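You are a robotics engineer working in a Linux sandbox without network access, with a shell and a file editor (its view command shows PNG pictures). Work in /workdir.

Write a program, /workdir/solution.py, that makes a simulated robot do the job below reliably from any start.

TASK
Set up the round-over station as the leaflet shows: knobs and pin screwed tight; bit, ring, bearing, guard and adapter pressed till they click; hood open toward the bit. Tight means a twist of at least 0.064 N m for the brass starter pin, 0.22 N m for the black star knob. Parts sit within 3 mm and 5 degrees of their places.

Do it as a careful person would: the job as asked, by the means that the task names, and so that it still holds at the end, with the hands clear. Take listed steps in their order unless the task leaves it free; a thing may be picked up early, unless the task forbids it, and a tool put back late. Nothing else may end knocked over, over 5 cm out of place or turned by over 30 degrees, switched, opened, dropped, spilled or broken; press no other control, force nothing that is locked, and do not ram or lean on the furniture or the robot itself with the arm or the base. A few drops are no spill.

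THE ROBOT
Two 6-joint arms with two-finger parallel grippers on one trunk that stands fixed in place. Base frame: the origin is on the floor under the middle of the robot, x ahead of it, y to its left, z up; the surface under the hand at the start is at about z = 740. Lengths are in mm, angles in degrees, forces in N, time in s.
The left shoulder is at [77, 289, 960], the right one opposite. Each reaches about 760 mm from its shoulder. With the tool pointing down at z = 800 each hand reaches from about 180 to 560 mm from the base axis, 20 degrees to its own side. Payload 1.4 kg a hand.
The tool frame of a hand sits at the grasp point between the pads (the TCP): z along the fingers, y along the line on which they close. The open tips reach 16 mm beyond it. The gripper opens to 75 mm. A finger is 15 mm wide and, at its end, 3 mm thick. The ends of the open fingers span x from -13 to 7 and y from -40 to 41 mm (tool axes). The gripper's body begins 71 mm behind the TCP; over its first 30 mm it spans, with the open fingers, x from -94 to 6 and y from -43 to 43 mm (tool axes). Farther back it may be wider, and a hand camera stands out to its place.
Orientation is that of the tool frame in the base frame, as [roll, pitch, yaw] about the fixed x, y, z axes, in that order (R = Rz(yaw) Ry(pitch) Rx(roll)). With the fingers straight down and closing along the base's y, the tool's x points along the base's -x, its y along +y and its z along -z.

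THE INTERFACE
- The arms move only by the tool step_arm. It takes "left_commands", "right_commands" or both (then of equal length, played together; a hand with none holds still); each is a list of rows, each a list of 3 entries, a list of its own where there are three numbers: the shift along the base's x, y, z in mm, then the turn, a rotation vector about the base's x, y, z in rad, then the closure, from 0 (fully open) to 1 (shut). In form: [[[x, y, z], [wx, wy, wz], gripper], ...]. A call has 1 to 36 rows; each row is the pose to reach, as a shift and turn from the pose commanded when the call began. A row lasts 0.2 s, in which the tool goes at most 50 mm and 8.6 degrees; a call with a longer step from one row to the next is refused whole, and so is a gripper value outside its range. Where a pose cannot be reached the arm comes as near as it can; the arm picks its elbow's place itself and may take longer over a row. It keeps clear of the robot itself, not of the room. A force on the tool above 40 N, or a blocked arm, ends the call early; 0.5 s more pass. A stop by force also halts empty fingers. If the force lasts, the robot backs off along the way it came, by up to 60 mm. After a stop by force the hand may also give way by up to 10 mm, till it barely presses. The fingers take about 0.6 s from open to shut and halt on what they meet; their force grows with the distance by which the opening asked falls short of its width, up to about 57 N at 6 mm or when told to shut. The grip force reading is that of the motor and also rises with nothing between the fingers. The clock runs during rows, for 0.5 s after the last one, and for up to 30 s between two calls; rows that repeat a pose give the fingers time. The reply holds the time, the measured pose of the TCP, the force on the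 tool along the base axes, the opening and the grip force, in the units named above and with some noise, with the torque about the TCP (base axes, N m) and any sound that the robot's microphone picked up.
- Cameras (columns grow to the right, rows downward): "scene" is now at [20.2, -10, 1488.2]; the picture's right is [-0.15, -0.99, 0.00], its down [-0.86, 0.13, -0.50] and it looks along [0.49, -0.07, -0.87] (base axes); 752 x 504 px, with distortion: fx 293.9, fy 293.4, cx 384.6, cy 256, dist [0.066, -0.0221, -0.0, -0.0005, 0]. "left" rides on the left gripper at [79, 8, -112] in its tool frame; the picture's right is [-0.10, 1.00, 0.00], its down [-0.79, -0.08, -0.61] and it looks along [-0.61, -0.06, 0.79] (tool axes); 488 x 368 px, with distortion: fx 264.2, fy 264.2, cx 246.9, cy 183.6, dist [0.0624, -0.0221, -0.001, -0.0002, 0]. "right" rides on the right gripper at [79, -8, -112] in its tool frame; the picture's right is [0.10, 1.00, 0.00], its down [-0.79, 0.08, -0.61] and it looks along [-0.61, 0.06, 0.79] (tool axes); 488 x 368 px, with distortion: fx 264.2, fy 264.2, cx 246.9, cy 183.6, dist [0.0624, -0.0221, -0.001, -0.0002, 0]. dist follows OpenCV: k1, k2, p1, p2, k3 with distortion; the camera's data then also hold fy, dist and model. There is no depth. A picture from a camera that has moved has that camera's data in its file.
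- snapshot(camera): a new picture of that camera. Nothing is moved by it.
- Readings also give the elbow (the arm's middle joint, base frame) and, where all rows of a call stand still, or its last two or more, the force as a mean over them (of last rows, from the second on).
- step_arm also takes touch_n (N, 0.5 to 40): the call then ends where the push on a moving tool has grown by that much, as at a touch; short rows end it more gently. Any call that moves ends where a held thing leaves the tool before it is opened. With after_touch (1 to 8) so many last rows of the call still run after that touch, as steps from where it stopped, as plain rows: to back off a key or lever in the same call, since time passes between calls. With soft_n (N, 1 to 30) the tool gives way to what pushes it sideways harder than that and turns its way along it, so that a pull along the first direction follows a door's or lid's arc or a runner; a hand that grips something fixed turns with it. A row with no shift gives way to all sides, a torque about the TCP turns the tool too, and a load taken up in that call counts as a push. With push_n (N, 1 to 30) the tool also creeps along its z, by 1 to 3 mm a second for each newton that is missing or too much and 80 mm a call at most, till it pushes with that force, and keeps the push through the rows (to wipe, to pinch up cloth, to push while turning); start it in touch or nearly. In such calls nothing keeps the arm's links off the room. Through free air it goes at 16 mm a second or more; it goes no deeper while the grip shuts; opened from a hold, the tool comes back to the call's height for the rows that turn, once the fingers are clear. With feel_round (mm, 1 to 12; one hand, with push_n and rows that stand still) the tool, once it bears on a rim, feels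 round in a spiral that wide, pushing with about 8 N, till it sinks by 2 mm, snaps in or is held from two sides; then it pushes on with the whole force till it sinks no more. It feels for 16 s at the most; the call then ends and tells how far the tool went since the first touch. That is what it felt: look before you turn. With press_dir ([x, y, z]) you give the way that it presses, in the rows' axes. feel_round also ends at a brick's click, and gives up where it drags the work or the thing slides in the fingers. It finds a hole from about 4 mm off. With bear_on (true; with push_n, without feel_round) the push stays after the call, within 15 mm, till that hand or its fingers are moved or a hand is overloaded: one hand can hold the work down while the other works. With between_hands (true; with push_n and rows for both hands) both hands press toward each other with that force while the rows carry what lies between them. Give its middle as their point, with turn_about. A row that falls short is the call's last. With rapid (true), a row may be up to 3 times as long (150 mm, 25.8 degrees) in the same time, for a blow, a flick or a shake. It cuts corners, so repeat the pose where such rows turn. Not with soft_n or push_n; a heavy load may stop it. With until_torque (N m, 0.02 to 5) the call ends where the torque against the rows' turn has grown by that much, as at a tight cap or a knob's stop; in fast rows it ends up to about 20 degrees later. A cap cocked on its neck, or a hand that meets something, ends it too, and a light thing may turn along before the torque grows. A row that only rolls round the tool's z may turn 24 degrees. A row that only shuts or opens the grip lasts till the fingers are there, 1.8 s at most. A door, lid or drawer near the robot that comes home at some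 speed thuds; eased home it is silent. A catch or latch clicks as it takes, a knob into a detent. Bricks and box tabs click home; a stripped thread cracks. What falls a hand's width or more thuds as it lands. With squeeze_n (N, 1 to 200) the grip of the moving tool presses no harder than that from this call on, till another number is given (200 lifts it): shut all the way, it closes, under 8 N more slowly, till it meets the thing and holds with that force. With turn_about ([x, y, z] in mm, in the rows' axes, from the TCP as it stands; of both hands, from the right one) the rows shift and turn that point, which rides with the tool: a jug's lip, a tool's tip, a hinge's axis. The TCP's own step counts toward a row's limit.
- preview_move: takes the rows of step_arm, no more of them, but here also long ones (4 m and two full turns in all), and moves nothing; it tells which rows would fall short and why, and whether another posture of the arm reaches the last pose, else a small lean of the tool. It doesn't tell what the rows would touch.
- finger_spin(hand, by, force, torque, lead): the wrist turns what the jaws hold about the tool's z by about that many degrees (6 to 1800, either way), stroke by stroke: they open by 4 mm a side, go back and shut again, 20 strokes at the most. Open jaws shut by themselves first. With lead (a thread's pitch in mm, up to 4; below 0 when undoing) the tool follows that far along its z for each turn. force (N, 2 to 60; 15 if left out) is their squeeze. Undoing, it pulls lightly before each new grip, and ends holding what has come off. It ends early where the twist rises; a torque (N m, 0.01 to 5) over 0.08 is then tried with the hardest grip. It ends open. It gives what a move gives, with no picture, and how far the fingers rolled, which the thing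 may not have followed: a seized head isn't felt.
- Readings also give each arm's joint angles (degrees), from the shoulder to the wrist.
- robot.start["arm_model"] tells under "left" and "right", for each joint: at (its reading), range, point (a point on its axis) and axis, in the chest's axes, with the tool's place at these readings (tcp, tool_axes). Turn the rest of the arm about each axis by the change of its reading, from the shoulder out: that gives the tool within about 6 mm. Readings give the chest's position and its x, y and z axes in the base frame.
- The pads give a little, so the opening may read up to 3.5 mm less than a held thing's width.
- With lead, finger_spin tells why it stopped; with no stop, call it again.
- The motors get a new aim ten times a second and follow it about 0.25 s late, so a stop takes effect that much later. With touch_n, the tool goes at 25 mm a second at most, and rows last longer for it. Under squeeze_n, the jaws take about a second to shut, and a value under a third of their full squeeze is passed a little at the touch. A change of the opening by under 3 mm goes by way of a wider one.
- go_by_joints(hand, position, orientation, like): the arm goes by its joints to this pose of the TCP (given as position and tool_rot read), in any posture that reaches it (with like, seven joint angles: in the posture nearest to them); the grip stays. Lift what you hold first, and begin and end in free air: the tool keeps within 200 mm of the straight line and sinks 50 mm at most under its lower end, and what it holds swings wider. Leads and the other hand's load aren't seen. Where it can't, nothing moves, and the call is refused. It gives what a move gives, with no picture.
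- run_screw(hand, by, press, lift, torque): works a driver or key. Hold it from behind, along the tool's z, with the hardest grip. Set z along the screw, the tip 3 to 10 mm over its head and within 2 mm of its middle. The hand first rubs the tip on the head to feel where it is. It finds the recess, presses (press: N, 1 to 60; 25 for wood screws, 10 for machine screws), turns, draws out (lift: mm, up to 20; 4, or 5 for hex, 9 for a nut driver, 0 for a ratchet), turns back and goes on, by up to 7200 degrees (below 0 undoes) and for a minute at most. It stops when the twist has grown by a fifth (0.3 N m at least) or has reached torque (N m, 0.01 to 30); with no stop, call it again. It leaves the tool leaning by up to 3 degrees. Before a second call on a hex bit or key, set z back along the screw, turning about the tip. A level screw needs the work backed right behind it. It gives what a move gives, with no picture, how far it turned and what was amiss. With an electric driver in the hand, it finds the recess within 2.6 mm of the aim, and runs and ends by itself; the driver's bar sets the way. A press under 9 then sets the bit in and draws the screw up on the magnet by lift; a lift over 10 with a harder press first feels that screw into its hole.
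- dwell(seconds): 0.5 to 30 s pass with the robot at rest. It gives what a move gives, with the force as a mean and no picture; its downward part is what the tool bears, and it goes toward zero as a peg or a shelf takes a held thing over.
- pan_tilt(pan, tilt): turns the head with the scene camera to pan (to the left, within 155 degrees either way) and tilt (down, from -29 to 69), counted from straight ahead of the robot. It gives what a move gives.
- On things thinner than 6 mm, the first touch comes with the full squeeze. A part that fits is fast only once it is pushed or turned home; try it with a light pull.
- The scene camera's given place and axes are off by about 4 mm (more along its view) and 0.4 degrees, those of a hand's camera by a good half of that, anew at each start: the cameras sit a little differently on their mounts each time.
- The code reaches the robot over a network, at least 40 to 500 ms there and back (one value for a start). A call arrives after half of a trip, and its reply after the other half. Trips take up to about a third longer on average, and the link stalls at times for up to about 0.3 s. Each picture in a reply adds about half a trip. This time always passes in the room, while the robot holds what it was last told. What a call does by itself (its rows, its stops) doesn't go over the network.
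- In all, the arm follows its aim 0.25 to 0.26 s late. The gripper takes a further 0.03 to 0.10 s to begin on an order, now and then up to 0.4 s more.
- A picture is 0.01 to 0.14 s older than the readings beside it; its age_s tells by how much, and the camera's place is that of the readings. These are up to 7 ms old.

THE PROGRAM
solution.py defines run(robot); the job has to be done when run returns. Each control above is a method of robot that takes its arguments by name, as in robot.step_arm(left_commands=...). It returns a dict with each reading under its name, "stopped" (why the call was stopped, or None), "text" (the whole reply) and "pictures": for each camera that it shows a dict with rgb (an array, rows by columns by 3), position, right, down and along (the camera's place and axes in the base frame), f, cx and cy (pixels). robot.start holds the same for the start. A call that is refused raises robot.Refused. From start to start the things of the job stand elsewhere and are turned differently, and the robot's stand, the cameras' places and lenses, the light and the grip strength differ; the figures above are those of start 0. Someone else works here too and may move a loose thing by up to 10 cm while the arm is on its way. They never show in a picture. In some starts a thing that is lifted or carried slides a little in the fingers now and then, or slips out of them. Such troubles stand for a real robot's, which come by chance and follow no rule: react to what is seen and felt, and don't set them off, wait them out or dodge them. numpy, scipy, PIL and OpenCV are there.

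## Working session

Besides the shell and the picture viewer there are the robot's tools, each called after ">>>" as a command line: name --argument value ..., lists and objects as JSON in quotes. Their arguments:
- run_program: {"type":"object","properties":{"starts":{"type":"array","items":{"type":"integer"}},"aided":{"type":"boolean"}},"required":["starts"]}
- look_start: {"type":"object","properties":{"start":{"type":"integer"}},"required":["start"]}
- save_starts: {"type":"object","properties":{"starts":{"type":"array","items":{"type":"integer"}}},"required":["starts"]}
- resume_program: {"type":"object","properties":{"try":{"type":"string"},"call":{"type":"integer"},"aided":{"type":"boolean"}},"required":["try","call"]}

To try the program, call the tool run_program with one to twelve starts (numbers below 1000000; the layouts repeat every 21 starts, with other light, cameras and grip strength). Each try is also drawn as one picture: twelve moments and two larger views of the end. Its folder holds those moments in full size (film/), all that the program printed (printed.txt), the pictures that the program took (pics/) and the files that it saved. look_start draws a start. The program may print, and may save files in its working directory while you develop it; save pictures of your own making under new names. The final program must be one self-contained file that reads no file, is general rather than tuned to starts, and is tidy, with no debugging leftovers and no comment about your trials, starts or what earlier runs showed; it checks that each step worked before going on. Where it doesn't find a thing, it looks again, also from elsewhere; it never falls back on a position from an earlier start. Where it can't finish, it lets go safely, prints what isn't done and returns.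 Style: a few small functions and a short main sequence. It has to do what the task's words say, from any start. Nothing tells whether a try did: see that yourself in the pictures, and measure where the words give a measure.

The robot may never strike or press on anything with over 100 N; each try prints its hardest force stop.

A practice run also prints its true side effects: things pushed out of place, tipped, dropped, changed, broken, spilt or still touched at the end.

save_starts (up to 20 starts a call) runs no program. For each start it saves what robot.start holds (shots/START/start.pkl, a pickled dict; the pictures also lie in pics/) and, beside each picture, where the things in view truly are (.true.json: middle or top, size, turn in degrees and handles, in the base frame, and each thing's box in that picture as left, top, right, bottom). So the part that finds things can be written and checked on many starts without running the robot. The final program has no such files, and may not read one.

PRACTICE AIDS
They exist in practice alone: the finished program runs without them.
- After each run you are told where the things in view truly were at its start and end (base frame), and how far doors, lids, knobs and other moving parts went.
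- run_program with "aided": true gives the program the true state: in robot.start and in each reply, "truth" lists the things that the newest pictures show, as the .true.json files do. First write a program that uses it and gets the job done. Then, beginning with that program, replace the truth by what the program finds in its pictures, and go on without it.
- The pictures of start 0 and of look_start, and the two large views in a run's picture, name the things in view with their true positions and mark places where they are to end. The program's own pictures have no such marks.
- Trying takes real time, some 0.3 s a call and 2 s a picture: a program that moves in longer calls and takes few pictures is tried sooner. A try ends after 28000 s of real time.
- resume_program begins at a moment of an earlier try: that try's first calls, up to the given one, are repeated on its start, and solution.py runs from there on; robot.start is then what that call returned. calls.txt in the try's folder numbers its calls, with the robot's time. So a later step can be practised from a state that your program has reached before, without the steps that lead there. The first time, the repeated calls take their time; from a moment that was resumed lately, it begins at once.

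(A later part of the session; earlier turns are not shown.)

View /tmp/m.png

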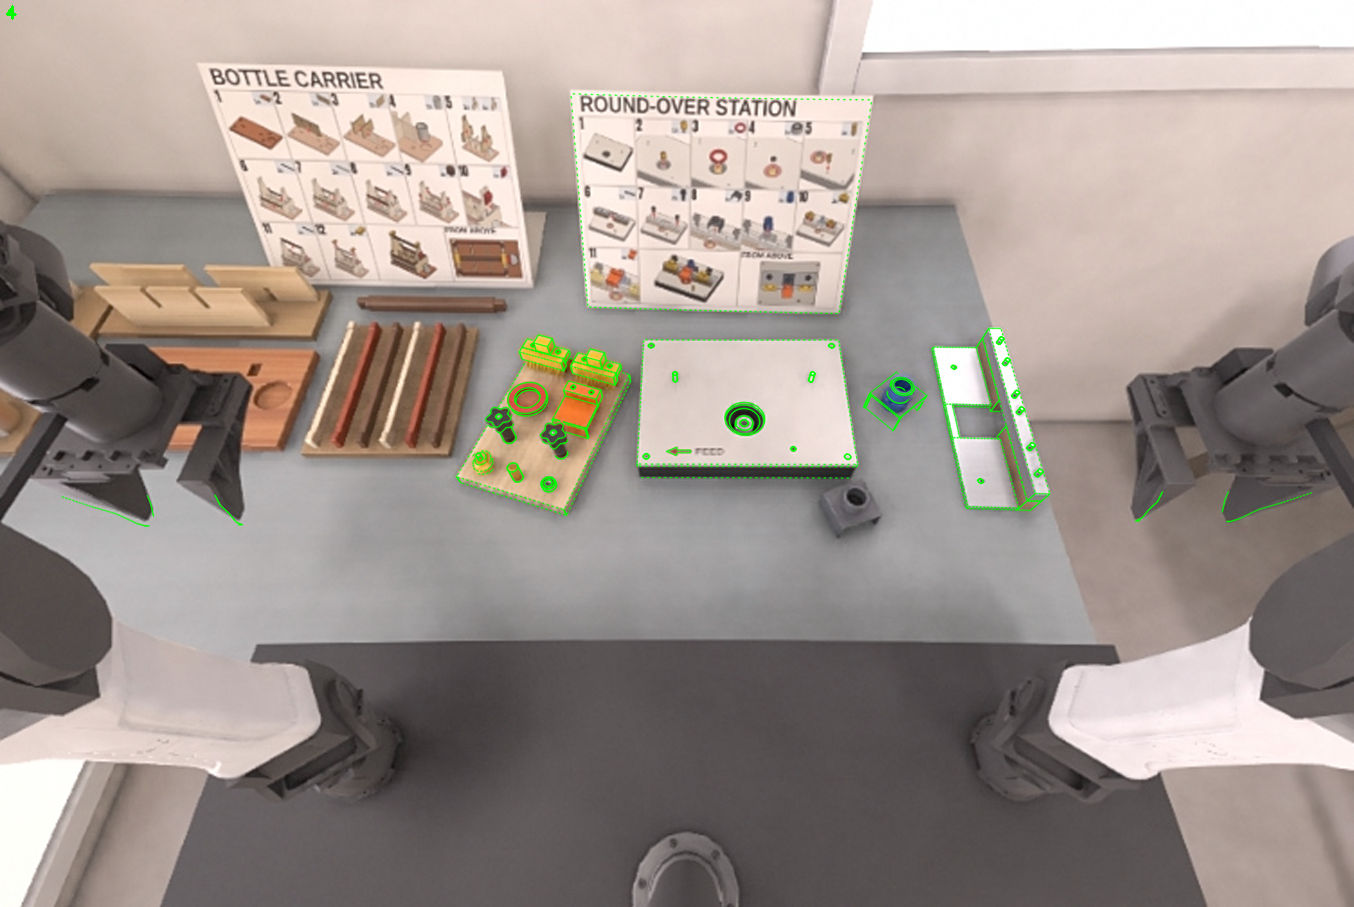

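```bash
cd /workdir; wc -l src/*.py dev/*.py; cat src/s1_shapes.py src/s2_kin.py
```

```text
   250 src/s1_shapes.py
    72 src/s2_kin.py
   404 src/s3_world.py
   170 src/s4_motion.py
   128 src/s5_plan.py
   213 src/s6_job.py
    52 dev/ba1.py
    52 dev/ba2.py
    48 dev/base.py
    11 dev/build.py
    18 dev/cam.py
   137 dev/core.py
    76 dev/debug.py
    61 dev/e5.py
    78 dev/e6.py
    68 dev/e6h.py
    90 dev/e7.py
    29 dev/e8.py
    38 dev/exp2.py
    29 dev/exp3.py
     7 dev/exp4.py
    34 dev/fing.py
    50 dev/fing2.py
    72 dev/geo.py
    31 dev/kin.py
    16 dev/lag.py
    35 dev/lay.py
    23 dev/lib.py
    10 dev/mont.py
    16 dev/ov.py
    16 dev/show.py
    28 dev/survey.py
    15 dev/t1.py
    21 dev/tr.py
  2398 total
"""Sets up the round-over station as its leaflet shows.

Every thing has a small solid model. Its edges are fitted to each picture, and one
Kalman filter joins these fits to the places of the things, the seat of a part in the
fingers and the errors of the arms and cameras. Lengths are in mm, angles in rad.
"""
from collections import namedtuple
from functools import lru_cache
from itertools import product

import cv2
import numpy as np
from numpy.linalg import inv, norm
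from scipy.spatial import ConvexHull
from scipy.spatial.transform import Rotation

TABLE = 740.0
HANDS = ("left", "right")
DEG = np.pi / 180


class Trouble(Exception):
    """A step did not work."""


# ---------------------------------------------------------------- poses

def pose(shift=(0, 0, 0), turn=(0, 0, 0)):
    T = np.eye(4)
    T[:3, :3], T[:3, 3] = Rotation.from_rotvec(turn).as_matrix(), shift
    return T


def at(x=0.0, y=0.0, z=0.0, yaw=0.0):
    return pose((x, y, z), (0, 0, yaw))


def moved(T, step):
    """T shifted and turned about its own origin, along the base axes."""
    out = pose(T[:3, 3] + step[:3], step[3:])
    out[:3, :3] = out[:3, :3] @ T[:3, :3]
    return out


def step_between(A, B):
    """The step for which moved(A, step) is B."""
    return np.r_[B[:3, 3] - A[:3, 3], Rotation.from_matrix(B[:3, :3] @ A[:3, :3].T).as_rotvec()]


def carry(T, points):
    return points @ T[:3, :3].T + T[:3, 3]


def adjoint(T):
    R = T[:3, :3]
    return np.block([[R, np.cross(T[:3, 3], R.T).T], [np.zeros((3, 3)), R]])


def yaw_of(T):
    return np.arctan2(T[1, 0], T[0, 0])


def tilt_of(T):
    return np.arccos(np.clip(T[2, 2], -1, 1))


def unit(v):
    return v / (norm(v, axis=-1, keepdims=True) + 1e-12)


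# ---------------------------------------------------------------- solids

def line(a, b, gap=3.0):
    """Samples (place and direction) of a straight edge."""
    a, b = np.array(a, float), np.array(b, float)
    length = norm(b - a)
    n = int(max(1, min(length / gap, 8 + length / 10)))
    return np.c_[a + np.outer((np.arange(n) + .5) / n, b - a), np.tile(unit(b - a), (n, 1))]


def loop(outline, z):
    corners = np.c_[outline, np.full(len(outline), z)]
    return np.vstack([line(a, b) for a, b in zip(corners, np.roll(corners, -1, 0))])


def circle(x, y, r, z):
    a = np.linspace(0, 2 * np.pi, int(10 + 2 * r), endpoint=False)
    return np.c_[x + r * np.cos(a), y + r * np.sin(a), z + 0 * a, -np.sin(a), np.cos(a), 0 * a]


class Solid:
    """A convex piece with its colour, its edges and upright bores (x, y, radius)."""

    def __init__(self, corners, colour, edges=(), bores=(), barrel=None):
        self.corners = np.array(corners, float)
        self.colour, self.bores, self.barrel = colour, bores, barrel
        self.edges = np.vstack([*edges, np.zeros((0, 6))])
        self.planes = np.unique(ConvexHull(self.corners).equations.round(5), axis=0)
        self.middle = (self.corners.max(0) + self.corners.min(0)) / 2
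        self.radius = norm(self.corners - self.middle, axis=1).max()

    def edges_from(self, eye):
        """The edges, with the two sides of a cylinder as that eye sees them."""
        if not self.barrel:
            return self.edges
        x, y, r, low, high = self.barrel
        toward = np.arctan2(eye[1] - y, eye[0] - x)
        aside = np.arccos(min(1, r / np.hypot(eye[0] - x, eye[1] - y)))
        feet = [(x + r * np.cos(a), y + r * np.sin(a)) for a in (toward - aside, toward + aside)]
        return np.vstack([self.edges] + [line((*p, low), (*p, high), 2) for p in feet])


def slab(outline, low, high):
    return [(*p, z) for p in outline for z in (low, high)]


def rectangle(x0, x1, y0, y1):
    return [(x0, y0), (x1, y0), (x1, y1), (x0, y1)]


def box(x0, x1, y0, y1, low, high, colour, bores=(), marks=()):
    outline = rectangle(x0, x1, y0, y1)
    edges = [loop(outline, low), loop(outline, high), *marks]
    edges += [line((*p, low), (*p, high)) for p in outline] + [circle(*b, high) for b in bores]
    return Solid(slab(outline, low, high), colour, edges, bores)


def rod(r, low, high, colour, bore=0, marks=(), x=0, y=0):
    rims = [circle(x, y, radius, z) for radius in (r, bore) if radius for z in (low, high)]
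    return Solid(np.vstack(rims)[:, :3], colour, [*rims, *marks],
                 [(x, y, bore)] if bore else [], (x, y, r, low, high))


def disc(r):
    return circle(0, 0, r, 0)[:, :2]


METAL = (np.nan,) * 3
WHITE, BLACK, DARK, GREY = (200, 200, 200), (25, 25, 28), (45, 45, 48), (62, 62, 68)
WOOD, BOARD, BRASS, SLATE = (175, 150, 110), (130, 95, 60), (170, 125, 30), (105, 115, 120)
YELLOW, ORANGE, RED, BLUE = (200, 165, 25), (220, 90, 25), (180, 45, 45), (35, 75, 160)


def plate_shape():
    """From the middle of the recess, at the top; x points away from the robot."""
    arrow = [(0, 110.3), (-6.9, 96.1), (-2.2, 96.1), (-2.2, 76.8), (2.2, 76.8), (2.2, 96.1), (6.9, 96.1)]
    marks = [circle(x, y, 4, 0) for x in (-62.5, 133.5) for y in (-137.8, 137.8)]
    marks += [loop(np.add(arrow, (-54.5, 0)), 0), circle(0, 0, 28, -6.4)]
    foot = rectangle(-74.3, 144.8, -149.5, 149.5)
    return [box(-74.6, 145.1, -149.8, 149.8, -6.4, 0, WHITE, [(0, 0, 28), (-50, -64.9, 3.1)], marks),
            Solid(slab(foot, -39.8, -6.4), BLACK, [loop(foot, -39.8)], [(0, 0, 28)]),
            Solid(slab(disc(28), -30, -6.4), BLACK, [circle(0, 0, 21.7, -6.4)], [(0, 0, 21.7)]),
            rod(12.2, -30, -11.4, METAL, 5.6),
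            rod(3, 0, 15.5, METAL, x=68, y=100), rod(3, 0, 15.5, METAL, x=68, y=-100)]


def bit_shape():
    solids = [rod(5.8, 0, 25.4, METAL), rod(2.9, 40.3, 49.4, METAL)]
    angles = np.array([-85, -65, -45, -25, -5, 15, 35, 55, 78]) * DEG
    radii = np.array([10.9, 11.9, 12.1, 13.8, 15.9, 16.2, 16.2, 16.2, 16.2])
    for side in (1, -1):
        rim = side * np.c_[radii * np.cos(angles), radii * np.sin(angles)]
        edges = [line((*p, z), (*q, z)) for k, z in ((1, 25.4), (1, 33.8), (.6, 40.3))
                 for p, q in zip(k * rim[:-1], k * rim[1:])]
        rim = np.vstack([rim, -rim[:1]])
        solids += [Solid(slab(rim, 25.4, 33.8), YELLOW, edges), Solid(slab(.6 * rim, 33.8, 40.3), YELLOW)]
    return solids


def knob_shape():
    a = np.linspace(0, 2 * np.pi, 40, endpoint=False)
    star = np.c_[np.cos(a), np.sin(a)] * (14.75 + 2.55 * np.cos(5 * a))[:, None]
    edges = [loop(star, 42), loop(star, 55.5), circle(0, 0, 3.5, 55.5)]
    lobes = [Solid(slab(np.roll(star, 3 - 8 * i, 0)[:7], 42, 55.5), DARK) for i in range(5)]
    return [rod(8.7, 0, 42, DARK), Solid(slab(disc(12.2), 42, 55.5), DARK, edges), *lobes]


def fence_shape():
    """From the middle between its two holes, at the underside."""
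    bridge = [line((x, -29.7, z), (x, 29.7, z)) for x in (14.8, 25) for z in (0, 5.7)]
    solids = [box(-59.8, -41.9, -140, 140, 28.4, 49.9, METAL),
              Solid(slab(rectangle(14.8, 25, -29.7, 29.7), 0, 5.7), METAL, bridge)]
    for s in (-1, 1):
        solids += [box(-59.8, -41.9, s * 22.2, s * 140, 0, 28.4, BOARD),
                   box(-41.9, 25, s * 29.7, s * 140, 0, 5.7, METAL, [(0, s * 100, 3.3)])]
        solids += [rod(2.95, 49.9, 58.9, METAL, x=-50.8, y=s * y) for y in (14, 72, 112)]
    return solids


def hood_shape():
    """Open toward -x."""
    return [box(-28, 28.3, -29.2, 29.2, 32.1, 35.1, GREY), rod(15.8, 35.1, 54, GREY, 12.8),
            box(-28, 28.3, -29.2, -26.2, 0, 32.1, GREY), box(-28, 28.3, 26.2, 29.2, 0, 32.1, GREY),
            box(25.3, 28.3, -29.2, 29.2, 0, 32.1, GREY)]


def feather_shape():
    """From the middle between its two holes, at the underside of the bar; so is the guard."""
    return [box(-9.2, 8, -33.7, 33.7, 0, 9.7, YELLOW, [(0, -20, 3.1), (0, 20, 3.1)]),
            box(-18.4, -9.2, -33.7, 33.7, -7.2, 9.7, YELLOW), box(-8.5, 7.7, -11.1, 11.1, 9.7, 27.2, YELLOW),
            Solid(slab(rectangle(-18.4, -9.2, -31.7, 31.7), -28, -7.2), YELLOW)]


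def guard_shape():
    return [box(-9.1, 8, -25, 25, 0, 17.7, ORANGE, [(0, -14, 3.1), (0, 14, 3.1)]),
            box(-51.2, -9.1, -25.4, 25.4, 0, 3.7, ORANGE), box(-53.8, -51.2, -25.4, 25.4, -19.4, 3.7, ORANGE)]


def leaflet_shape():
    corners = np.array([(0, -210, 0), (0, 210, 0), (149, 210, 258), (149, -210, 258)], float)
    edges = [line(a, b) for a, b in zip(corners, np.roll(corners, -1, 0))]
    return [Solid([*corners, *(corners + (3, 0, 0))], WHITE, edges)]


def finger_shape(side):
    """One finger in the tool frame, with the gripper shut."""
    sections = [[(front, side * outer, z), (back, side * inner, z), (front, side * inner, z),
                 (back, side * (.3 * inner + .7 * outer), z)]
                for z, front, back, inner, outer in ((16, 5.1, -4, 0, 2.95), (8, 6.25, -12.5, 0, 3.55),
                                                     (-9, 5, -25.6, .3, 7.3), (-26, 6.4, -42.8, 1.8, 12.5),
                                                     (-44, 6.2, -56, 2, 20.4), (-72, 8, -85, 2, 27))]
    solids = []
    for i, (a, b) in enumerate(zip(sections, sections[1:])):
        edges = [line(a[k], b[k], 1.5) for k in (0, 1) if i < 4] + ([line(a[2], a[0], .9)] if i == 0 else [])
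        solids.append(Solid(a + b, (55, 55, 60), edges))
    return solids


SHAPES = {
    "table": [Solid(slab(rectangle(100, 950, -620, 900), -20, 0), SLATE)],
    "plate": plate_shape(), "leaflet": leaflet_shape(), "holder": [box(-120, 120, -80, 80, 0, 18, WOOD)],
    "bit": bit_shape(), "ring": [rod(27.7, 0, 6.4, RED, 17.9)], "pin": [rod(6.8, 0, 29, BRASS)],
    "bearing": [rod(9.5, 0, 7.4, METAL, marks=[circle(0, 0, 8.1, 7.4), circle(0, 0, 5, 7.4)])],
    "knob": knob_shape(), "featherboard": feather_shape(), "guard": guard_shape(),
    "fence": fence_shape(), "hood": hood_shape(),
    "adapter": [rod(19.6, 0, 20.3, BLUE), rod(17.2, 20.3, 44.9, BLUE, 13.3)],
    "palm": [Solid(slab(rectangle(-94, 10, -68, 68), -101, -55), DARK)],
}
FINGERS = {side: finger_shape(side) for side in (-1, 1)}
ON_HOLDER = {
    "bit": at(-95, 48, 4), "pin": at(-95, 0, 18), "bearing": at(-95, -48, 23.2), "ring": at(23, 40, 26),
    "left knob": at(-41, 40, 18, -.31), "right knob": at(-41, -40, 18, -.31), "guard": at(47.2, -40.2, 38),
    "left featherboard": at(99.3, 41, 46), "right featherboard": at(99.3, -41, 46),
}


def kind_of(name):
    return name.split()[-1]


# ---------------------------------------------------------------- the arms' joints

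JOINT_ZERO = np.array([0, 0, 90, 90, 90, 0]) * DEG
JOINT_RANGE = np.array([(-140, 165), (-80, 112), (24, 170), (-85, 85), (6, 174), (-119, 119)]) * DEG
DOWN = np.diag([-1.0, 1, -1, 1])


def side_of(hand):
    return 1 if hand == "left" else -1


def chain(hand, q):
    """The tool's pose, and each joint's place and axis, at these joint angles."""
    s = side_of(hand)
    places = np.array([(60, 0, 919), (80, 0, 960), (80, 0, 1224), (325, 0, 1284), (325, 0, 1210), (325, 0, 1175.)])
    places[:, 1] = 300 * s
    axes = np.array([(0, 0, -s), (0, 1, 0), (0, 1, 0), (0, 1, 0), (s, 0, 0), (0, 0, s)], float)
    turns = Rotation.from_rotvec(axes * (q - JOINT_ZERO)[:, None]).as_matrix()
    T, links = np.eye(4), []
    for place, turn in zip(places, turns):
        T[:3, 3] += T[:3, :3] @ (place - turn @ place)
        T[:3, :3] = T[:3, :3] @ turn
        link = T.copy()
        link[:3, 3] = carry(T, place)
        links.append(link)
    T[:3, 3] = carry(T, np.array([281, 300 * s, 1043.7]))
    links = np.array(links)
    return T @ DOWN, links, np.einsum("nij,nj->ni", links[:, :3, :3], axes)


def joint_jacobian(T, links, axes):
    return np.vstack([np.cross(axes, T[:3, 3] - links[:, :3, 3]).T, axes.T])


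def joints_for(hand, T):
    """The joint angles of a tool pose with the elbow up; None out of reach."""
    s = side_of(hand)
    R = (T @ DOWN)[:3, :3]
    roll_axis, centre = R[:, 2], T[:3, 3] + R @ (44, 0, 166.3)
    swing = np.arctan2(centre[1] - 300 * s, centre[0] - 60)
    ahead, across = np.array([np.cos(swing), np.sin(swing), 0]), np.array([-np.sin(swing), np.cos(swing), 0])
    lean, slope = -np.arcsin(roll_axis @ across), np.arctan2(roll_axis @ ahead, roll_axis[2])
    u = (centre - (60, 300 * s, 0)) @ ahead + 74 * np.sin(slope) - 20
    v = centre[2] + 74 * np.cos(slope) - 960
    upper, fore, kink = 264, np.hypot(245, 60), np.arctan2(245, 60)
    bend = (u * u + v * v - upper ** 2 - fore ** 2) / (2 * upper * fore)
    if abs(bend) > 1:
        return None
    bend = np.arccos(bend)
    shoulder = np.arctan2(u, v) - np.arctan2(fore * np.sin(bend), upper + fore * np.cos(bend))
    wrist = Rotation.from_euler("ZYX", [swing, slope, lean]).as_matrix().T @ R
    q = JOINT_ZERO + (-s * swing, shoulder, bend - kink, slope - shoulder - bend + kink, s * lean, s * yaw_of(wrist))
    return q if joint_room(q) > 0 else None


def joint_room(q):
    return min((q - JOINT_RANGE[:, 0]).min(), (JOINT_RANGE[:, 1] - q).min())


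def error_basis(hand, q):
    """How a misplaced link, or a joint that sags under the arm's weight, moves the tool."""
    T, links, axes = chain(hand, q)
    columns = [adjoint(at(*-T[:3, 3]) @ link) for link in (at(*links[0, :3, 3]), *links)]
    masses = np.array([0, 1.5, 1.0, .4, .4, .9])
    centres = (links[:, :3, 3] + np.vstack([links[1:, :3, 3], T[:3, 3]])) / 2
    loads = [axes[j] @ np.cross(masses[j:] @ (centres[j:] - links[j, :3, 3]), (0, 0, -.01)) for j in range(1, 5)]
    return np.hstack(columns + [joint_jacobian(T, links, axes)[:, 1:5] * loads])


ARM_DOUBT = np.r_[np.tile([1.5] * 3 + [.6 * DEG] * 3, 7), np.array([.1, .1, .4, .4]) * DEG]
```

```bash
cd /workdir; cat src/s3_world.py
```

```text
# ---------------------------------------------------------------- what is known of the room

def doubt(across, up, tilt, yaw):
    """Standard deviations of a pose, from mm and degrees."""
    return np.array([across, across, up, tilt * DEG, tilt * DEG, yaw * DEG])


SLACK = doubt(.6, .6, .15, .15)
ON_TABLE, SEATED = doubt(10, .3, .1, 7), doubt(.25, .25, .3, .6)
NUDGED, SLID = doubt(4, 1, 1, 4), doubt(3, 3, 6, 3)
SEEN = .45


class World:
    """Kalman filter. A frame rests on its parent: the base (None), a thing or a hand."""

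    def __init__(self):
        self.x, self.P = np.zeros(0), np.zeros((0, 0))
        self.slots, self.rest, self.parent = {}, {}, {}
        self.read, self.basis, self.opening = {}, {}, {}
        self.things = []
        for hand in HANDS:
            self.forget(hand + " arm", ARM_DOUBT)
            self.forget(hand + " slack", SLACK)
        self.put("table", None, at(z=TABLE), np.zeros(6))

    def forget(self, key, sigma):
        if key not in self.slots:
            self.slots[key] = len(self.x) + np.arange(len(sigma))
            self.x, self.P = np.pad(self.x, (0, len(sigma))), np.pad(self.P, (0, len(sigma)))
        i = self.slots[key]
        self.x[i] = self.P[i] = self.P[:, i] = 0
        self.P[i, i] = np.square(sigma)

    def loosen(self, key, sigma):
        self.P[self.slots[key], self.slots[key]] += np.square(sigma)

    def put(self, name, parent, rest, sigma):
        self.parent[name], self.rest[name] = parent, rest
        self.forget(name, sigma)
        if kind_of(name) in SHAPES and name not in self.things:
            self.things.append(name)

    def attach(self, name, parent, sigma):
        """Leave a thing where it is, and let it follow another frame from now on."""
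        self.put(name, parent, inv(self.pose(parent)) @ self.pose(name), sigma)

    def note_arm(self, hand, read, q):
        if hand in self.read:
            kept = np.exp(-norm(step_between(self.read[hand], read) * [1, 1, 1, 200, 200, 200]) / 150)
            i = self.slots[hand + " slack"]
            self.x[i] *= kept
            self.P[i] *= kept
            self.P[:, i] *= kept
            self.loosen(hand + " slack", SLACK * np.sqrt(1 - kept ** 2))
        self.read[hand], self.basis[hand] = read, error_basis(hand, q)

    def arm_error(self, hand, basis):
        return basis @ self.x[self.slots[hand + " arm"]] + self.x[self.slots[hand + " slack"]]

    def pose(self, name):
        if name is None:
            return np.eye(4)
        if name in HANDS:
            return moved(self.read[name], self.arm_error(name, self.basis[name]))
        return self.pose(self.parent[name]) @ self.rest[name] @ pose(*np.split(self.x[self.slots[name]], 2))

    def jacobian(self, name):
        """The twist of a frame about the base's origin for each entry of the state."""
        if name is None:
            return np.zeros((6, len(self.x)))
        if name in HANDS:
            J, about = self.jacobian(None), adjoint(at(*self.pose(name)[:3, 3]))
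            J[:, self.slots[name + " arm"]], J[:, self.slots[name + " slack"]] = about @ self.basis[name], about
            return J
        J = self.jacobian(self.parent[name])
        J[:, self.slots[name]] = adjoint(self.pose(name))
        return J

    def family(self, name):
        """A thing and all that rests on it."""
        return [name] + [n for child in self.things if self.parent[child] == name for n in self.family(child)]

    def root(self, name):
        return self.root(self.parent[name]) if self.parent[name] in self.things else name

    def pieces(self, name):
        """The solids of a thing or of a hand's fingers, with their poses."""
        T = self.pose(name)
        if name in HANDS:
            return [(T @ at(y=side * self.opening[name] / 2), FINGERS[side]) for side in (-1, 1)]
        return [(T, SHAPES[kind_of(name)])]

    def scene(self, without=()):
        palms = [(self.pose(hand), SHAPES["palm"]) for hand in HANDS if hand not in without]
        return palms + [p for name in (*self.things, *HANDS) if name not in without for p in self.pieces(name)]


def cast(pieces, eye, rays):
    """Distance, colour and upward part of the normal where each ray first meets a solid."""
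    depth, colour, up = np.full(len(rays), np.inf), np.full((len(rays), 3), np.nan), np.zeros(len(rays))
    for T, solids in pieces:
        start, ways = carry(inv(T), eye), rays @ T[:3, :3]
        for solid in solids:
            centre = solid.middle - start
            k = np.flatnonzero(centre @ centre - (ways @ centre) ** 2 < solid.radius ** 2)
            if not len(k):
                continue
            normals = solid.planes[:, :3]
            closing = ways[k] @ normals.T + 1e-9
            reach = -(normals @ start + solid.planes[:, 3]) / closing
            entries = np.where(closing < 0, reach, -np.inf)
            enter, leave = entries.max(1), np.where(closing > 0, reach, np.inf).min(1)
            rising = (normals @ T[2, :3])[entries.argmax(1)]
            for x, y, r in solid.bores:
                flat = ways[k, :2]
                off = start[:2] + flat * enter[:, None] - (x, y)
                a, b, c = (flat * flat).sum(1) + 1e-12, (off * flat).sum(1), (off * off).sum(1) - r * r
                enter = np.where(c < 0, enter + (np.sqrt(np.maximum(b * b - a * c, 0)) - b) / a, enter)
                rising = np.where(c < 0, 0, rising)
            hit = (0 < enter) & (enter < np.minimum(leave, depth[k]))
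            depth[k[hit]], colour[k[hit]], up[k[hit]] = enter[hit], solid.colour, rising[hit]
    return depth, colour, up


def clearance(pieces, points):
    """How far each point stays from the solids at least, up to 40 mm."""
    gaps = np.full(len(points), 40.0)
    for T, solids in pieces:
        local = carry(inv(T), points)
        for solid in solids:
            k = np.flatnonzero(((local - solid.middle) ** 2).sum(1) < (solid.radius + 40) ** 2)
            if len(k):
                outside = (local[k] @ solid.planes[:, :3].T + solid.planes[:, 3]).max(1)
                for x, y, r in solid.bores:
                    outside = np.maximum(outside, r - norm(local[k, :2] - (x, y), axis=1))
                gaps[k] = np.minimum(gaps[k], outside)
    return gaps


# ---------------------------------------------------------------- pictures

def camera_pose(picture):
    axes = np.array([picture["right"], picture["down"], picture["along"]]).T
    return pose(picture["position"], Rotation.from_matrix(axes).as_rotvec())


class Picture:
    def __init__(self, data, camera):
        self.frame, self.rgb, self.fields = camera + " camera", data["rgb"].astype(np.float32), {}
        self.size = np.array(self.rgb.shape[1::-1])
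        self.f, self.c = np.array([data["f"], data["fy"]]), np.array([data["cx"], data["cy"]])
        self.dist = np.array(data["dist"], float)
        smooth = cv2.GaussianBlur(self.rgb, (0, 0), .7)
        gx, gy = cv2.Sobel(smooth, -1, 1, 0, scale=.25), cv2.Sobel(smooth, -1, 0, 1, scale=.25)
        scale = 1 / (np.sqrt((gx * gx + gy * gy).sum(2, keepdims=True)) + 20)
        gx, gy = gx * scale, gy * scale
        self.gradients = np.dstack([gx, gy, (gx * gx - gy * gy).sum(2), 2 * (gx * gy).sum(2)])

    def pixels(self, points):
        """Where points in the camera's frame show."""
        z = np.maximum(points[..., 2], 1e-3)
        x, y = np.clip(points[..., 0] / z, -1.7, 1.7), np.clip(points[..., 1] / z, -1.2, 1.2)
        k1, k2, p1, p2, k3 = self.dist
        r = x * x + y * y
        gain = 1 + r * (k1 + r * (k2 + r * k3)) + 2 * (p1 * y + p2 * x)
        return np.stack([x * gain + p2 * r, y * gain + p1 * r], -1) * self.f + self.c

    def rays(self, pixels):
        K = np.array([[self.f[0], 0, self.c[0]], [0, self.f[1], self.c[1]], [0, 0, 1]])
        flat = cv2.undistortPoints(pixels.reshape(-1, 1, 2), K, self.dist).reshape(-1, 2)
        return unit(np.c_[flat, np.ones(len(flat))])

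    def inside(self, pixels):
        return ((pixels > 3) & (pixels < self.size - 4)).all(-1)

    def response(self, pixels, edges, blur):
        """How well the picture's gradients suit the edges, for each set of pixel places."""
        if blur not in self.fields:
            field = cv2.GaussianBlur(self.gradients, (0, 0), blur) * np.sqrt(1 + blur ** 2 / 2, dtype=np.float32)
            field[[0, -1]] = field[:, [0, -1]] = 0
            self.fields[blur] = field.reshape(-1, 8)
        u, v = np.clip(pixels + .5, 0, self.size - 1).astype(np.int32).T
        n, step = edges.normals, edges.steps
        plain = np.where(step.any(1), .3, 1)
        wanted = np.c_[step * n[:, :1], step * n[:, 1:], plain * (n[:, 0] ** 2 - n[:, 1] ** 2), plain * 2 * n.prod(1)]
        found = self.fields[blur].take((v * self.size[0] + u).T, axis=0)
        return found.reshape(len(found), -1) @ wanted.astype(np.float32).ravel()

    def profiles(self, edges, reach):
        """The contrast across each edge, in steps of half a pixel."""
        offsets = np.arange(-reach - 1, reach + 1.1, .5)
        along = edges.normals[:, ::-1] * (1, -1)
        across = edges.pixels[:, None] + offsets[:, None] * edges.normals[:, None]
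        rgb = sum(cv2.remap(self.rgb, (across + k * along[:, None]).astype(np.float32), None, cv2.INTER_CUBIC,
                            borderMode=cv2.BORDER_REPLICATE) for k in (-.8, 0, .8)) / 3
        change = (rgb[:, 4:] + rgb[:, 3:-1] - rgb[:, :-4] - rgb[:, 1:-3]) / 3
        size, agreed = norm(change, axis=2), np.einsum("nsc,nc->ns", change, edges.steps)
        agreed = np.maximum(agreed, 0) * np.clip(1.4 * agreed / (size + 1e-6), 0, 1)
        return np.where(edges.steps.any(1)[:, None], agreed, size), offsets[2:-2]


def nearest_peaks(profiles, offsets, expected, width):
    """For each edge, the offset and weight of the clearest contrast near the expected offset."""
    middle = profiles[:, 1:-1]
    peak = (middle >= profiles[:, :-2]) & (middle > profiles[:, 2:]) & (middle > 4)
    worth = peak * middle / (middle + 15) * np.exp(-.5 * ((offsets[1:-1] - expected[:, None]) / width) ** 2)
    i, j = np.arange(len(worth)), worth.argmax(1)
    a, b, c = profiles[i, j], profiles[i, j + 1], profiles[i, j + 2]
    found = worth[i, j] > 0
    return found * (offsets[j + 1] + .25 * (a - c) / np.minimum(a - 2 * b + c, -1e-6)), found * b / (b + 15)


class Edges:
    """The edge samples of some things that a picture should show."""

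    def __init__(self, world, picture, names, blockers, most=2000):
        camera = world.pose(picture.frame)
        eye, into = camera[:3, 3], inv(camera)
        parts = [(i, into @ T, solid.edges_from(carry(inv(T), eye)))
                 for i, name in enumerate(names) for T, solids in world.pieces(name) for solid in solids]
        self.owners = np.concatenate([np.full(len(e), i) for i, _, e in parts])
        self.points = np.vstack([carry(T, e[:, :3]) for _, T, e in parts])
        ways = np.vstack([e[:, 3:] @ T[:3, :3].T for _, T, e in parts])
        self.pixels = picture.pixels(self.points)
        along = picture.pixels(self.points + .5 * ways) - self.pixels
        self.normals, self.steps = unit(along)[:, ::-1] * (1, -1), np.zeros_like(ways)
        depth = self.points[:, 2]
        self.keep((depth > 30) & picture.inside(self.pixels) & (norm(along, axis=1) * depth > .1 * picture.f[0]))
        self.thin(3 * most)
        if len(self.points):
            self.drop_hidden(picture, camera, blockers)
        self.thin(most)

    def keep(self, which):
        self.__dict__ = {key: value[which] for key, value in vars(self).items()}

    def thin(self, most):
        self.keep(np.random.default_rng(0).permutation(len(self.points))[:most])

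    def drop_hidden(self, picture, camera, blockers):
        """Also notes the change of colour across an edge, where the model can tell it."""
        beside = [picture.rays(self.pixels + k * self.normals) for k in (1.3, -1.3)]
        rays = np.vstack([unit(self.points), *beside]) @ camera[:3, :3].T
        depth, colour, up = (a.reshape(3, len(self.points), -1) for a in cast(blockers, camera[:3, 3], rays))
        lit = colour * (.8 + .2 * up)
        step = np.nan_to_num(lit[1] - lit[2]) * (colour[1] != colour[2]).any(1, keepdims=True)
        self.steps = unit(step) * (norm(step, axis=1, keepdims=True) > 35)
        self.keep((depth[..., 0] + [[1], [12], [12]] > norm(self.points, axis=1)).all(0))

    def flow(self, picture):
        """Pixel motion for a twist of the samples in the camera's frame."""
        x, y, z = self.points.T
        shift = np.moveaxis(np.array([[z, 0 * z, -x], [0 * z, z, -y]]) / z ** 2, 2, 0) * picture.f[:, None]
        return np.concatenate([shift, np.cross(self.points[:, None], shift)], axis=2)


# ---------------------------------------------------------------- fitting the models

def relative(world, picture, names):
    """The twists of things in the camera's frame for each entry of the state."""
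    into, own = adjoint(inv(world.pose(picture.frame))), world.jacobian(picture.frame)
    return np.vstack([into @ (world.jacobian(name) - own) for name in names])


def align(picture, edges, spread):
    """Random search for the twist, within its covariance, that lays the edges on the picture."""
    rng, flow = np.random.default_rng(0), edges.flow(picture)
    metric, firmness = np.einsum("nij,nik->jk", flow, flow) / len(flow), inv(spread)
    width = np.sqrt(np.trace(metric @ spread))
    if width < 1.2:
        return np.zeros(6)

    def draw(covariance, n):
        return rng.normal(size=(n, 6)) @ np.linalg.cholesky((covariance + covariance.T) / 2).T

    twists = draw(2 * spread, int(np.clip(300 * width, 800, 4000)))
    for blur in [b for b in (6, 4, 3, 2, 1.5) if b < width / 2] + [1.5, 1, 1]:
        places = edges.pixels + (twists @ flow.reshape(-1, 6).T).reshape(len(twists), -1, 2)
        worth = picture.response(places, edges, blur) - .3 * ((twists @ firmness) * twists).sum(1)
        best = twists[np.argsort(-worth)[:24]]
        steps = draw(inv(firmness + metric / blur ** 2), 600) * rng.uniform(.1, 1, (600, 1))
        twists = np.vstack([best, np.tile(best, (25, 1)) + steps])
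    return best[0]


def fit(world, picture, names, least=SEEN):
    """Fit things that move as one. Returns how much of each shows as its model says (nan: out of view).

    The filter takes the result in only if the share of all edges is at least `least`; else all shares are 0.
    """
    start = world.x.copy()
    edges = Edges(world, picture, names, world.scene(), 300)
    if len(edges.points) < 12:
        return dict.fromkeys(names, np.nan)
    G = relative(world, picture, names[:1])
    scatter = adjoint(at(*edges.points.mean(0))) * doubt(.06, .12, .06, .06)
    spread = G @ world.P @ G.T + scatter @ scatter.T
    world.x += world.P @ G.T @ np.linalg.solve(spread, align(picture, edges, spread))
    for widths in ((2.5, 2, 1.5, 1), (1, .8, .7)):
        edges, G = Edges(world, picture, names, world.scene()), relative(world, picture, names)
        if len(edges.points) < 12:
            world.x = start
            return dict.fromkeys(names, np.nan)
        n = len(edges.points)
        A = np.zeros((n, len(names), 6))
        A[np.arange(n), edges.owners] = np.einsum("ni,nij->nj", edges.normals, edges.flow(picture))
        A = A.reshape(n, -1)
        spread = G @ world.P @ G.T + np.kron(np.eye(len(names)), scatter @ scatter.T)
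        profiles, offsets = picture.profiles(edges, 2 + int(2 * widths[0]))
        behind, twist = G @ (start - world.x), np.zeros(len(G))
        for width in widths:
            found, weight = nearest_peaks(profiles, offsets, A @ twist, width)
            weight *= np.where(edges.steps.any(1), 1, .6) / (1 + ((found - A @ twist) / (.7 * width)) ** 2) ** 2
            information = A.T @ (A * weight[:, None])
            gain = inv(np.eye(len(G)) + information @ spread)
            pull = gain @ A.T @ (weight * (found - A @ behind))
            twist = behind + spread @ pull
        world.x = start + world.P @ G.T @ pull
    met = (weight > 0) & (abs(found - A @ twist) < 1)
    if met.mean() < least:
        world.x = start
        return dict.fromkeys(names, 0.0)
    world.P -= world.P @ G.T @ gain @ information @ G @ world.P
    world.P = (world.P + world.P.T) / 2
    counts = np.bincount(edges.owners, minlength=len(names))
    return {name: met[edges.owners == i].mean() if counts[i] >= 12 else np.nan for i, name in enumerate(names)}


def fit_wider(world, picture, names, key, sigma):
    """Fit; where the match is weak, try also with more doubt about one frame and keep the better."""
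    before = world.x.copy(), world.P.copy()
    shares = fit(world, picture, names)
    if not shares[names[0]] < .62:
        return shares
    narrow, (world.x, world.P) = (world.x, world.P), before
    world.loosen(key, sigma)
    wide = fit(world, picture, names)
    if wide[names[0]] > shares[names[0]] + .1:
        return wide
    world.x, world.P = narrow
    return shares


def free_spots(world, picture, name, area):
    """Places on the table with room for a thing, that no other thing hides."""
    spots = np.array(list(product(np.arange(*area[:2], 6), np.arange(*area[2:], 6), [TABLE + 30])))
    corners = np.vstack([solid.corners[:, :2] for solid in SHAPES[kind_of(name)]])
    room = min(*corners.max(0), *-corners.min(0), 30) - 4
    camera = world.pose(picture.frame)
    ways = spots - camera[:3, 3]
    others = world.scene(["table", *world.family(name)])
    clear = (cast(others, camera[:3, 3], unit(ways))[0] > norm(ways, axis=1)) & (clearance(others, spots) > room)
    return spots[clear & picture.inside(picture.pixels(carry(inv(camera), spots)))] - (0, 0, 30)


def candidates(world, picture, name, area, yaws, lift):
    """The likeliest poses of a thing that stands on the table."""
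    family, camera = world.family(name), world.pose(picture.frame)
    spots = free_spots(world, picture, name, area) + (0, 0, lift)
    if not len(spots):
        return []
    middle = spots[norm(spots - spots.mean(0), axis=1).argmin()]
    shifts = ((spots - middle) @ camera[:3, :3]).astype(np.float32)
    blur = np.clip(round(6 * picture.f[0] / norm(middle - camera[:3, 3])), 2, 6)
    found = []
    for yaw in yaws:
        world.put(name, None, at(*middle, yaw), ON_TABLE)
        edges = Edges(world, picture, family, [p for n in family + ["table"] for p in world.pieces(n)], 90)
        if len(edges.points) > 12:
            worth = np.concatenate([picture.response(picture.pixels(edges.points + part[:, None]), edges, blur)
                                    for part in np.array_split(shifts, 12)]) / len(edges.points)
            found += [(worth[i], *spots[i], yaw) for i in np.argsort(-worth)[:30]]
    kept = []
    for _, *place, yaw in sorted(found, reverse=True):
        T = at(*place, yaw)
        if all(norm(step_between(T, other) * [1, 1, 1, 60, 60, 60]) > 20 for other in kept):
            kept.append(T)
            if len(kept) == 6:
                break
    return kept


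def search(world, picture, name, area, yaws, lift=0):
    """Look for a thing all over an area. Returns whether it was found."""
    trials = []
    for T in candidates(world, picture, name, area, yaws, lift):
        world.put(name, None, T, ON_TABLE)
        x, P = world.x.copy(), world.P.copy()
        fit(world, picture, world.family(name), 0)
        edges = Edges(world, picture, world.family(name), world.scene())
        others = world.scene(["table", *world.family(name)])
        if len(edges.points) > 25 and clearance(others, carry(world.pose(picture.frame), edges.points)).min() > -5:
            worth = picture.response(edges.pixels[None], edges, 1)[0] / (len(edges.points) + 25)
            trials.append((worth, world.pose(name)))
        world.x, world.P = x, P
    worth, T = max(trials, key=lambda trial: trial[0], default=(0, at()))
    world.put(name, None, at(*T[:2, 3], TABLE + lift, yaw_of(T)), ON_TABLE)
    world.trials = trials
    if worth > .05:
        fit(world, picture, world.family(name), 0)
    return worth > .05
```

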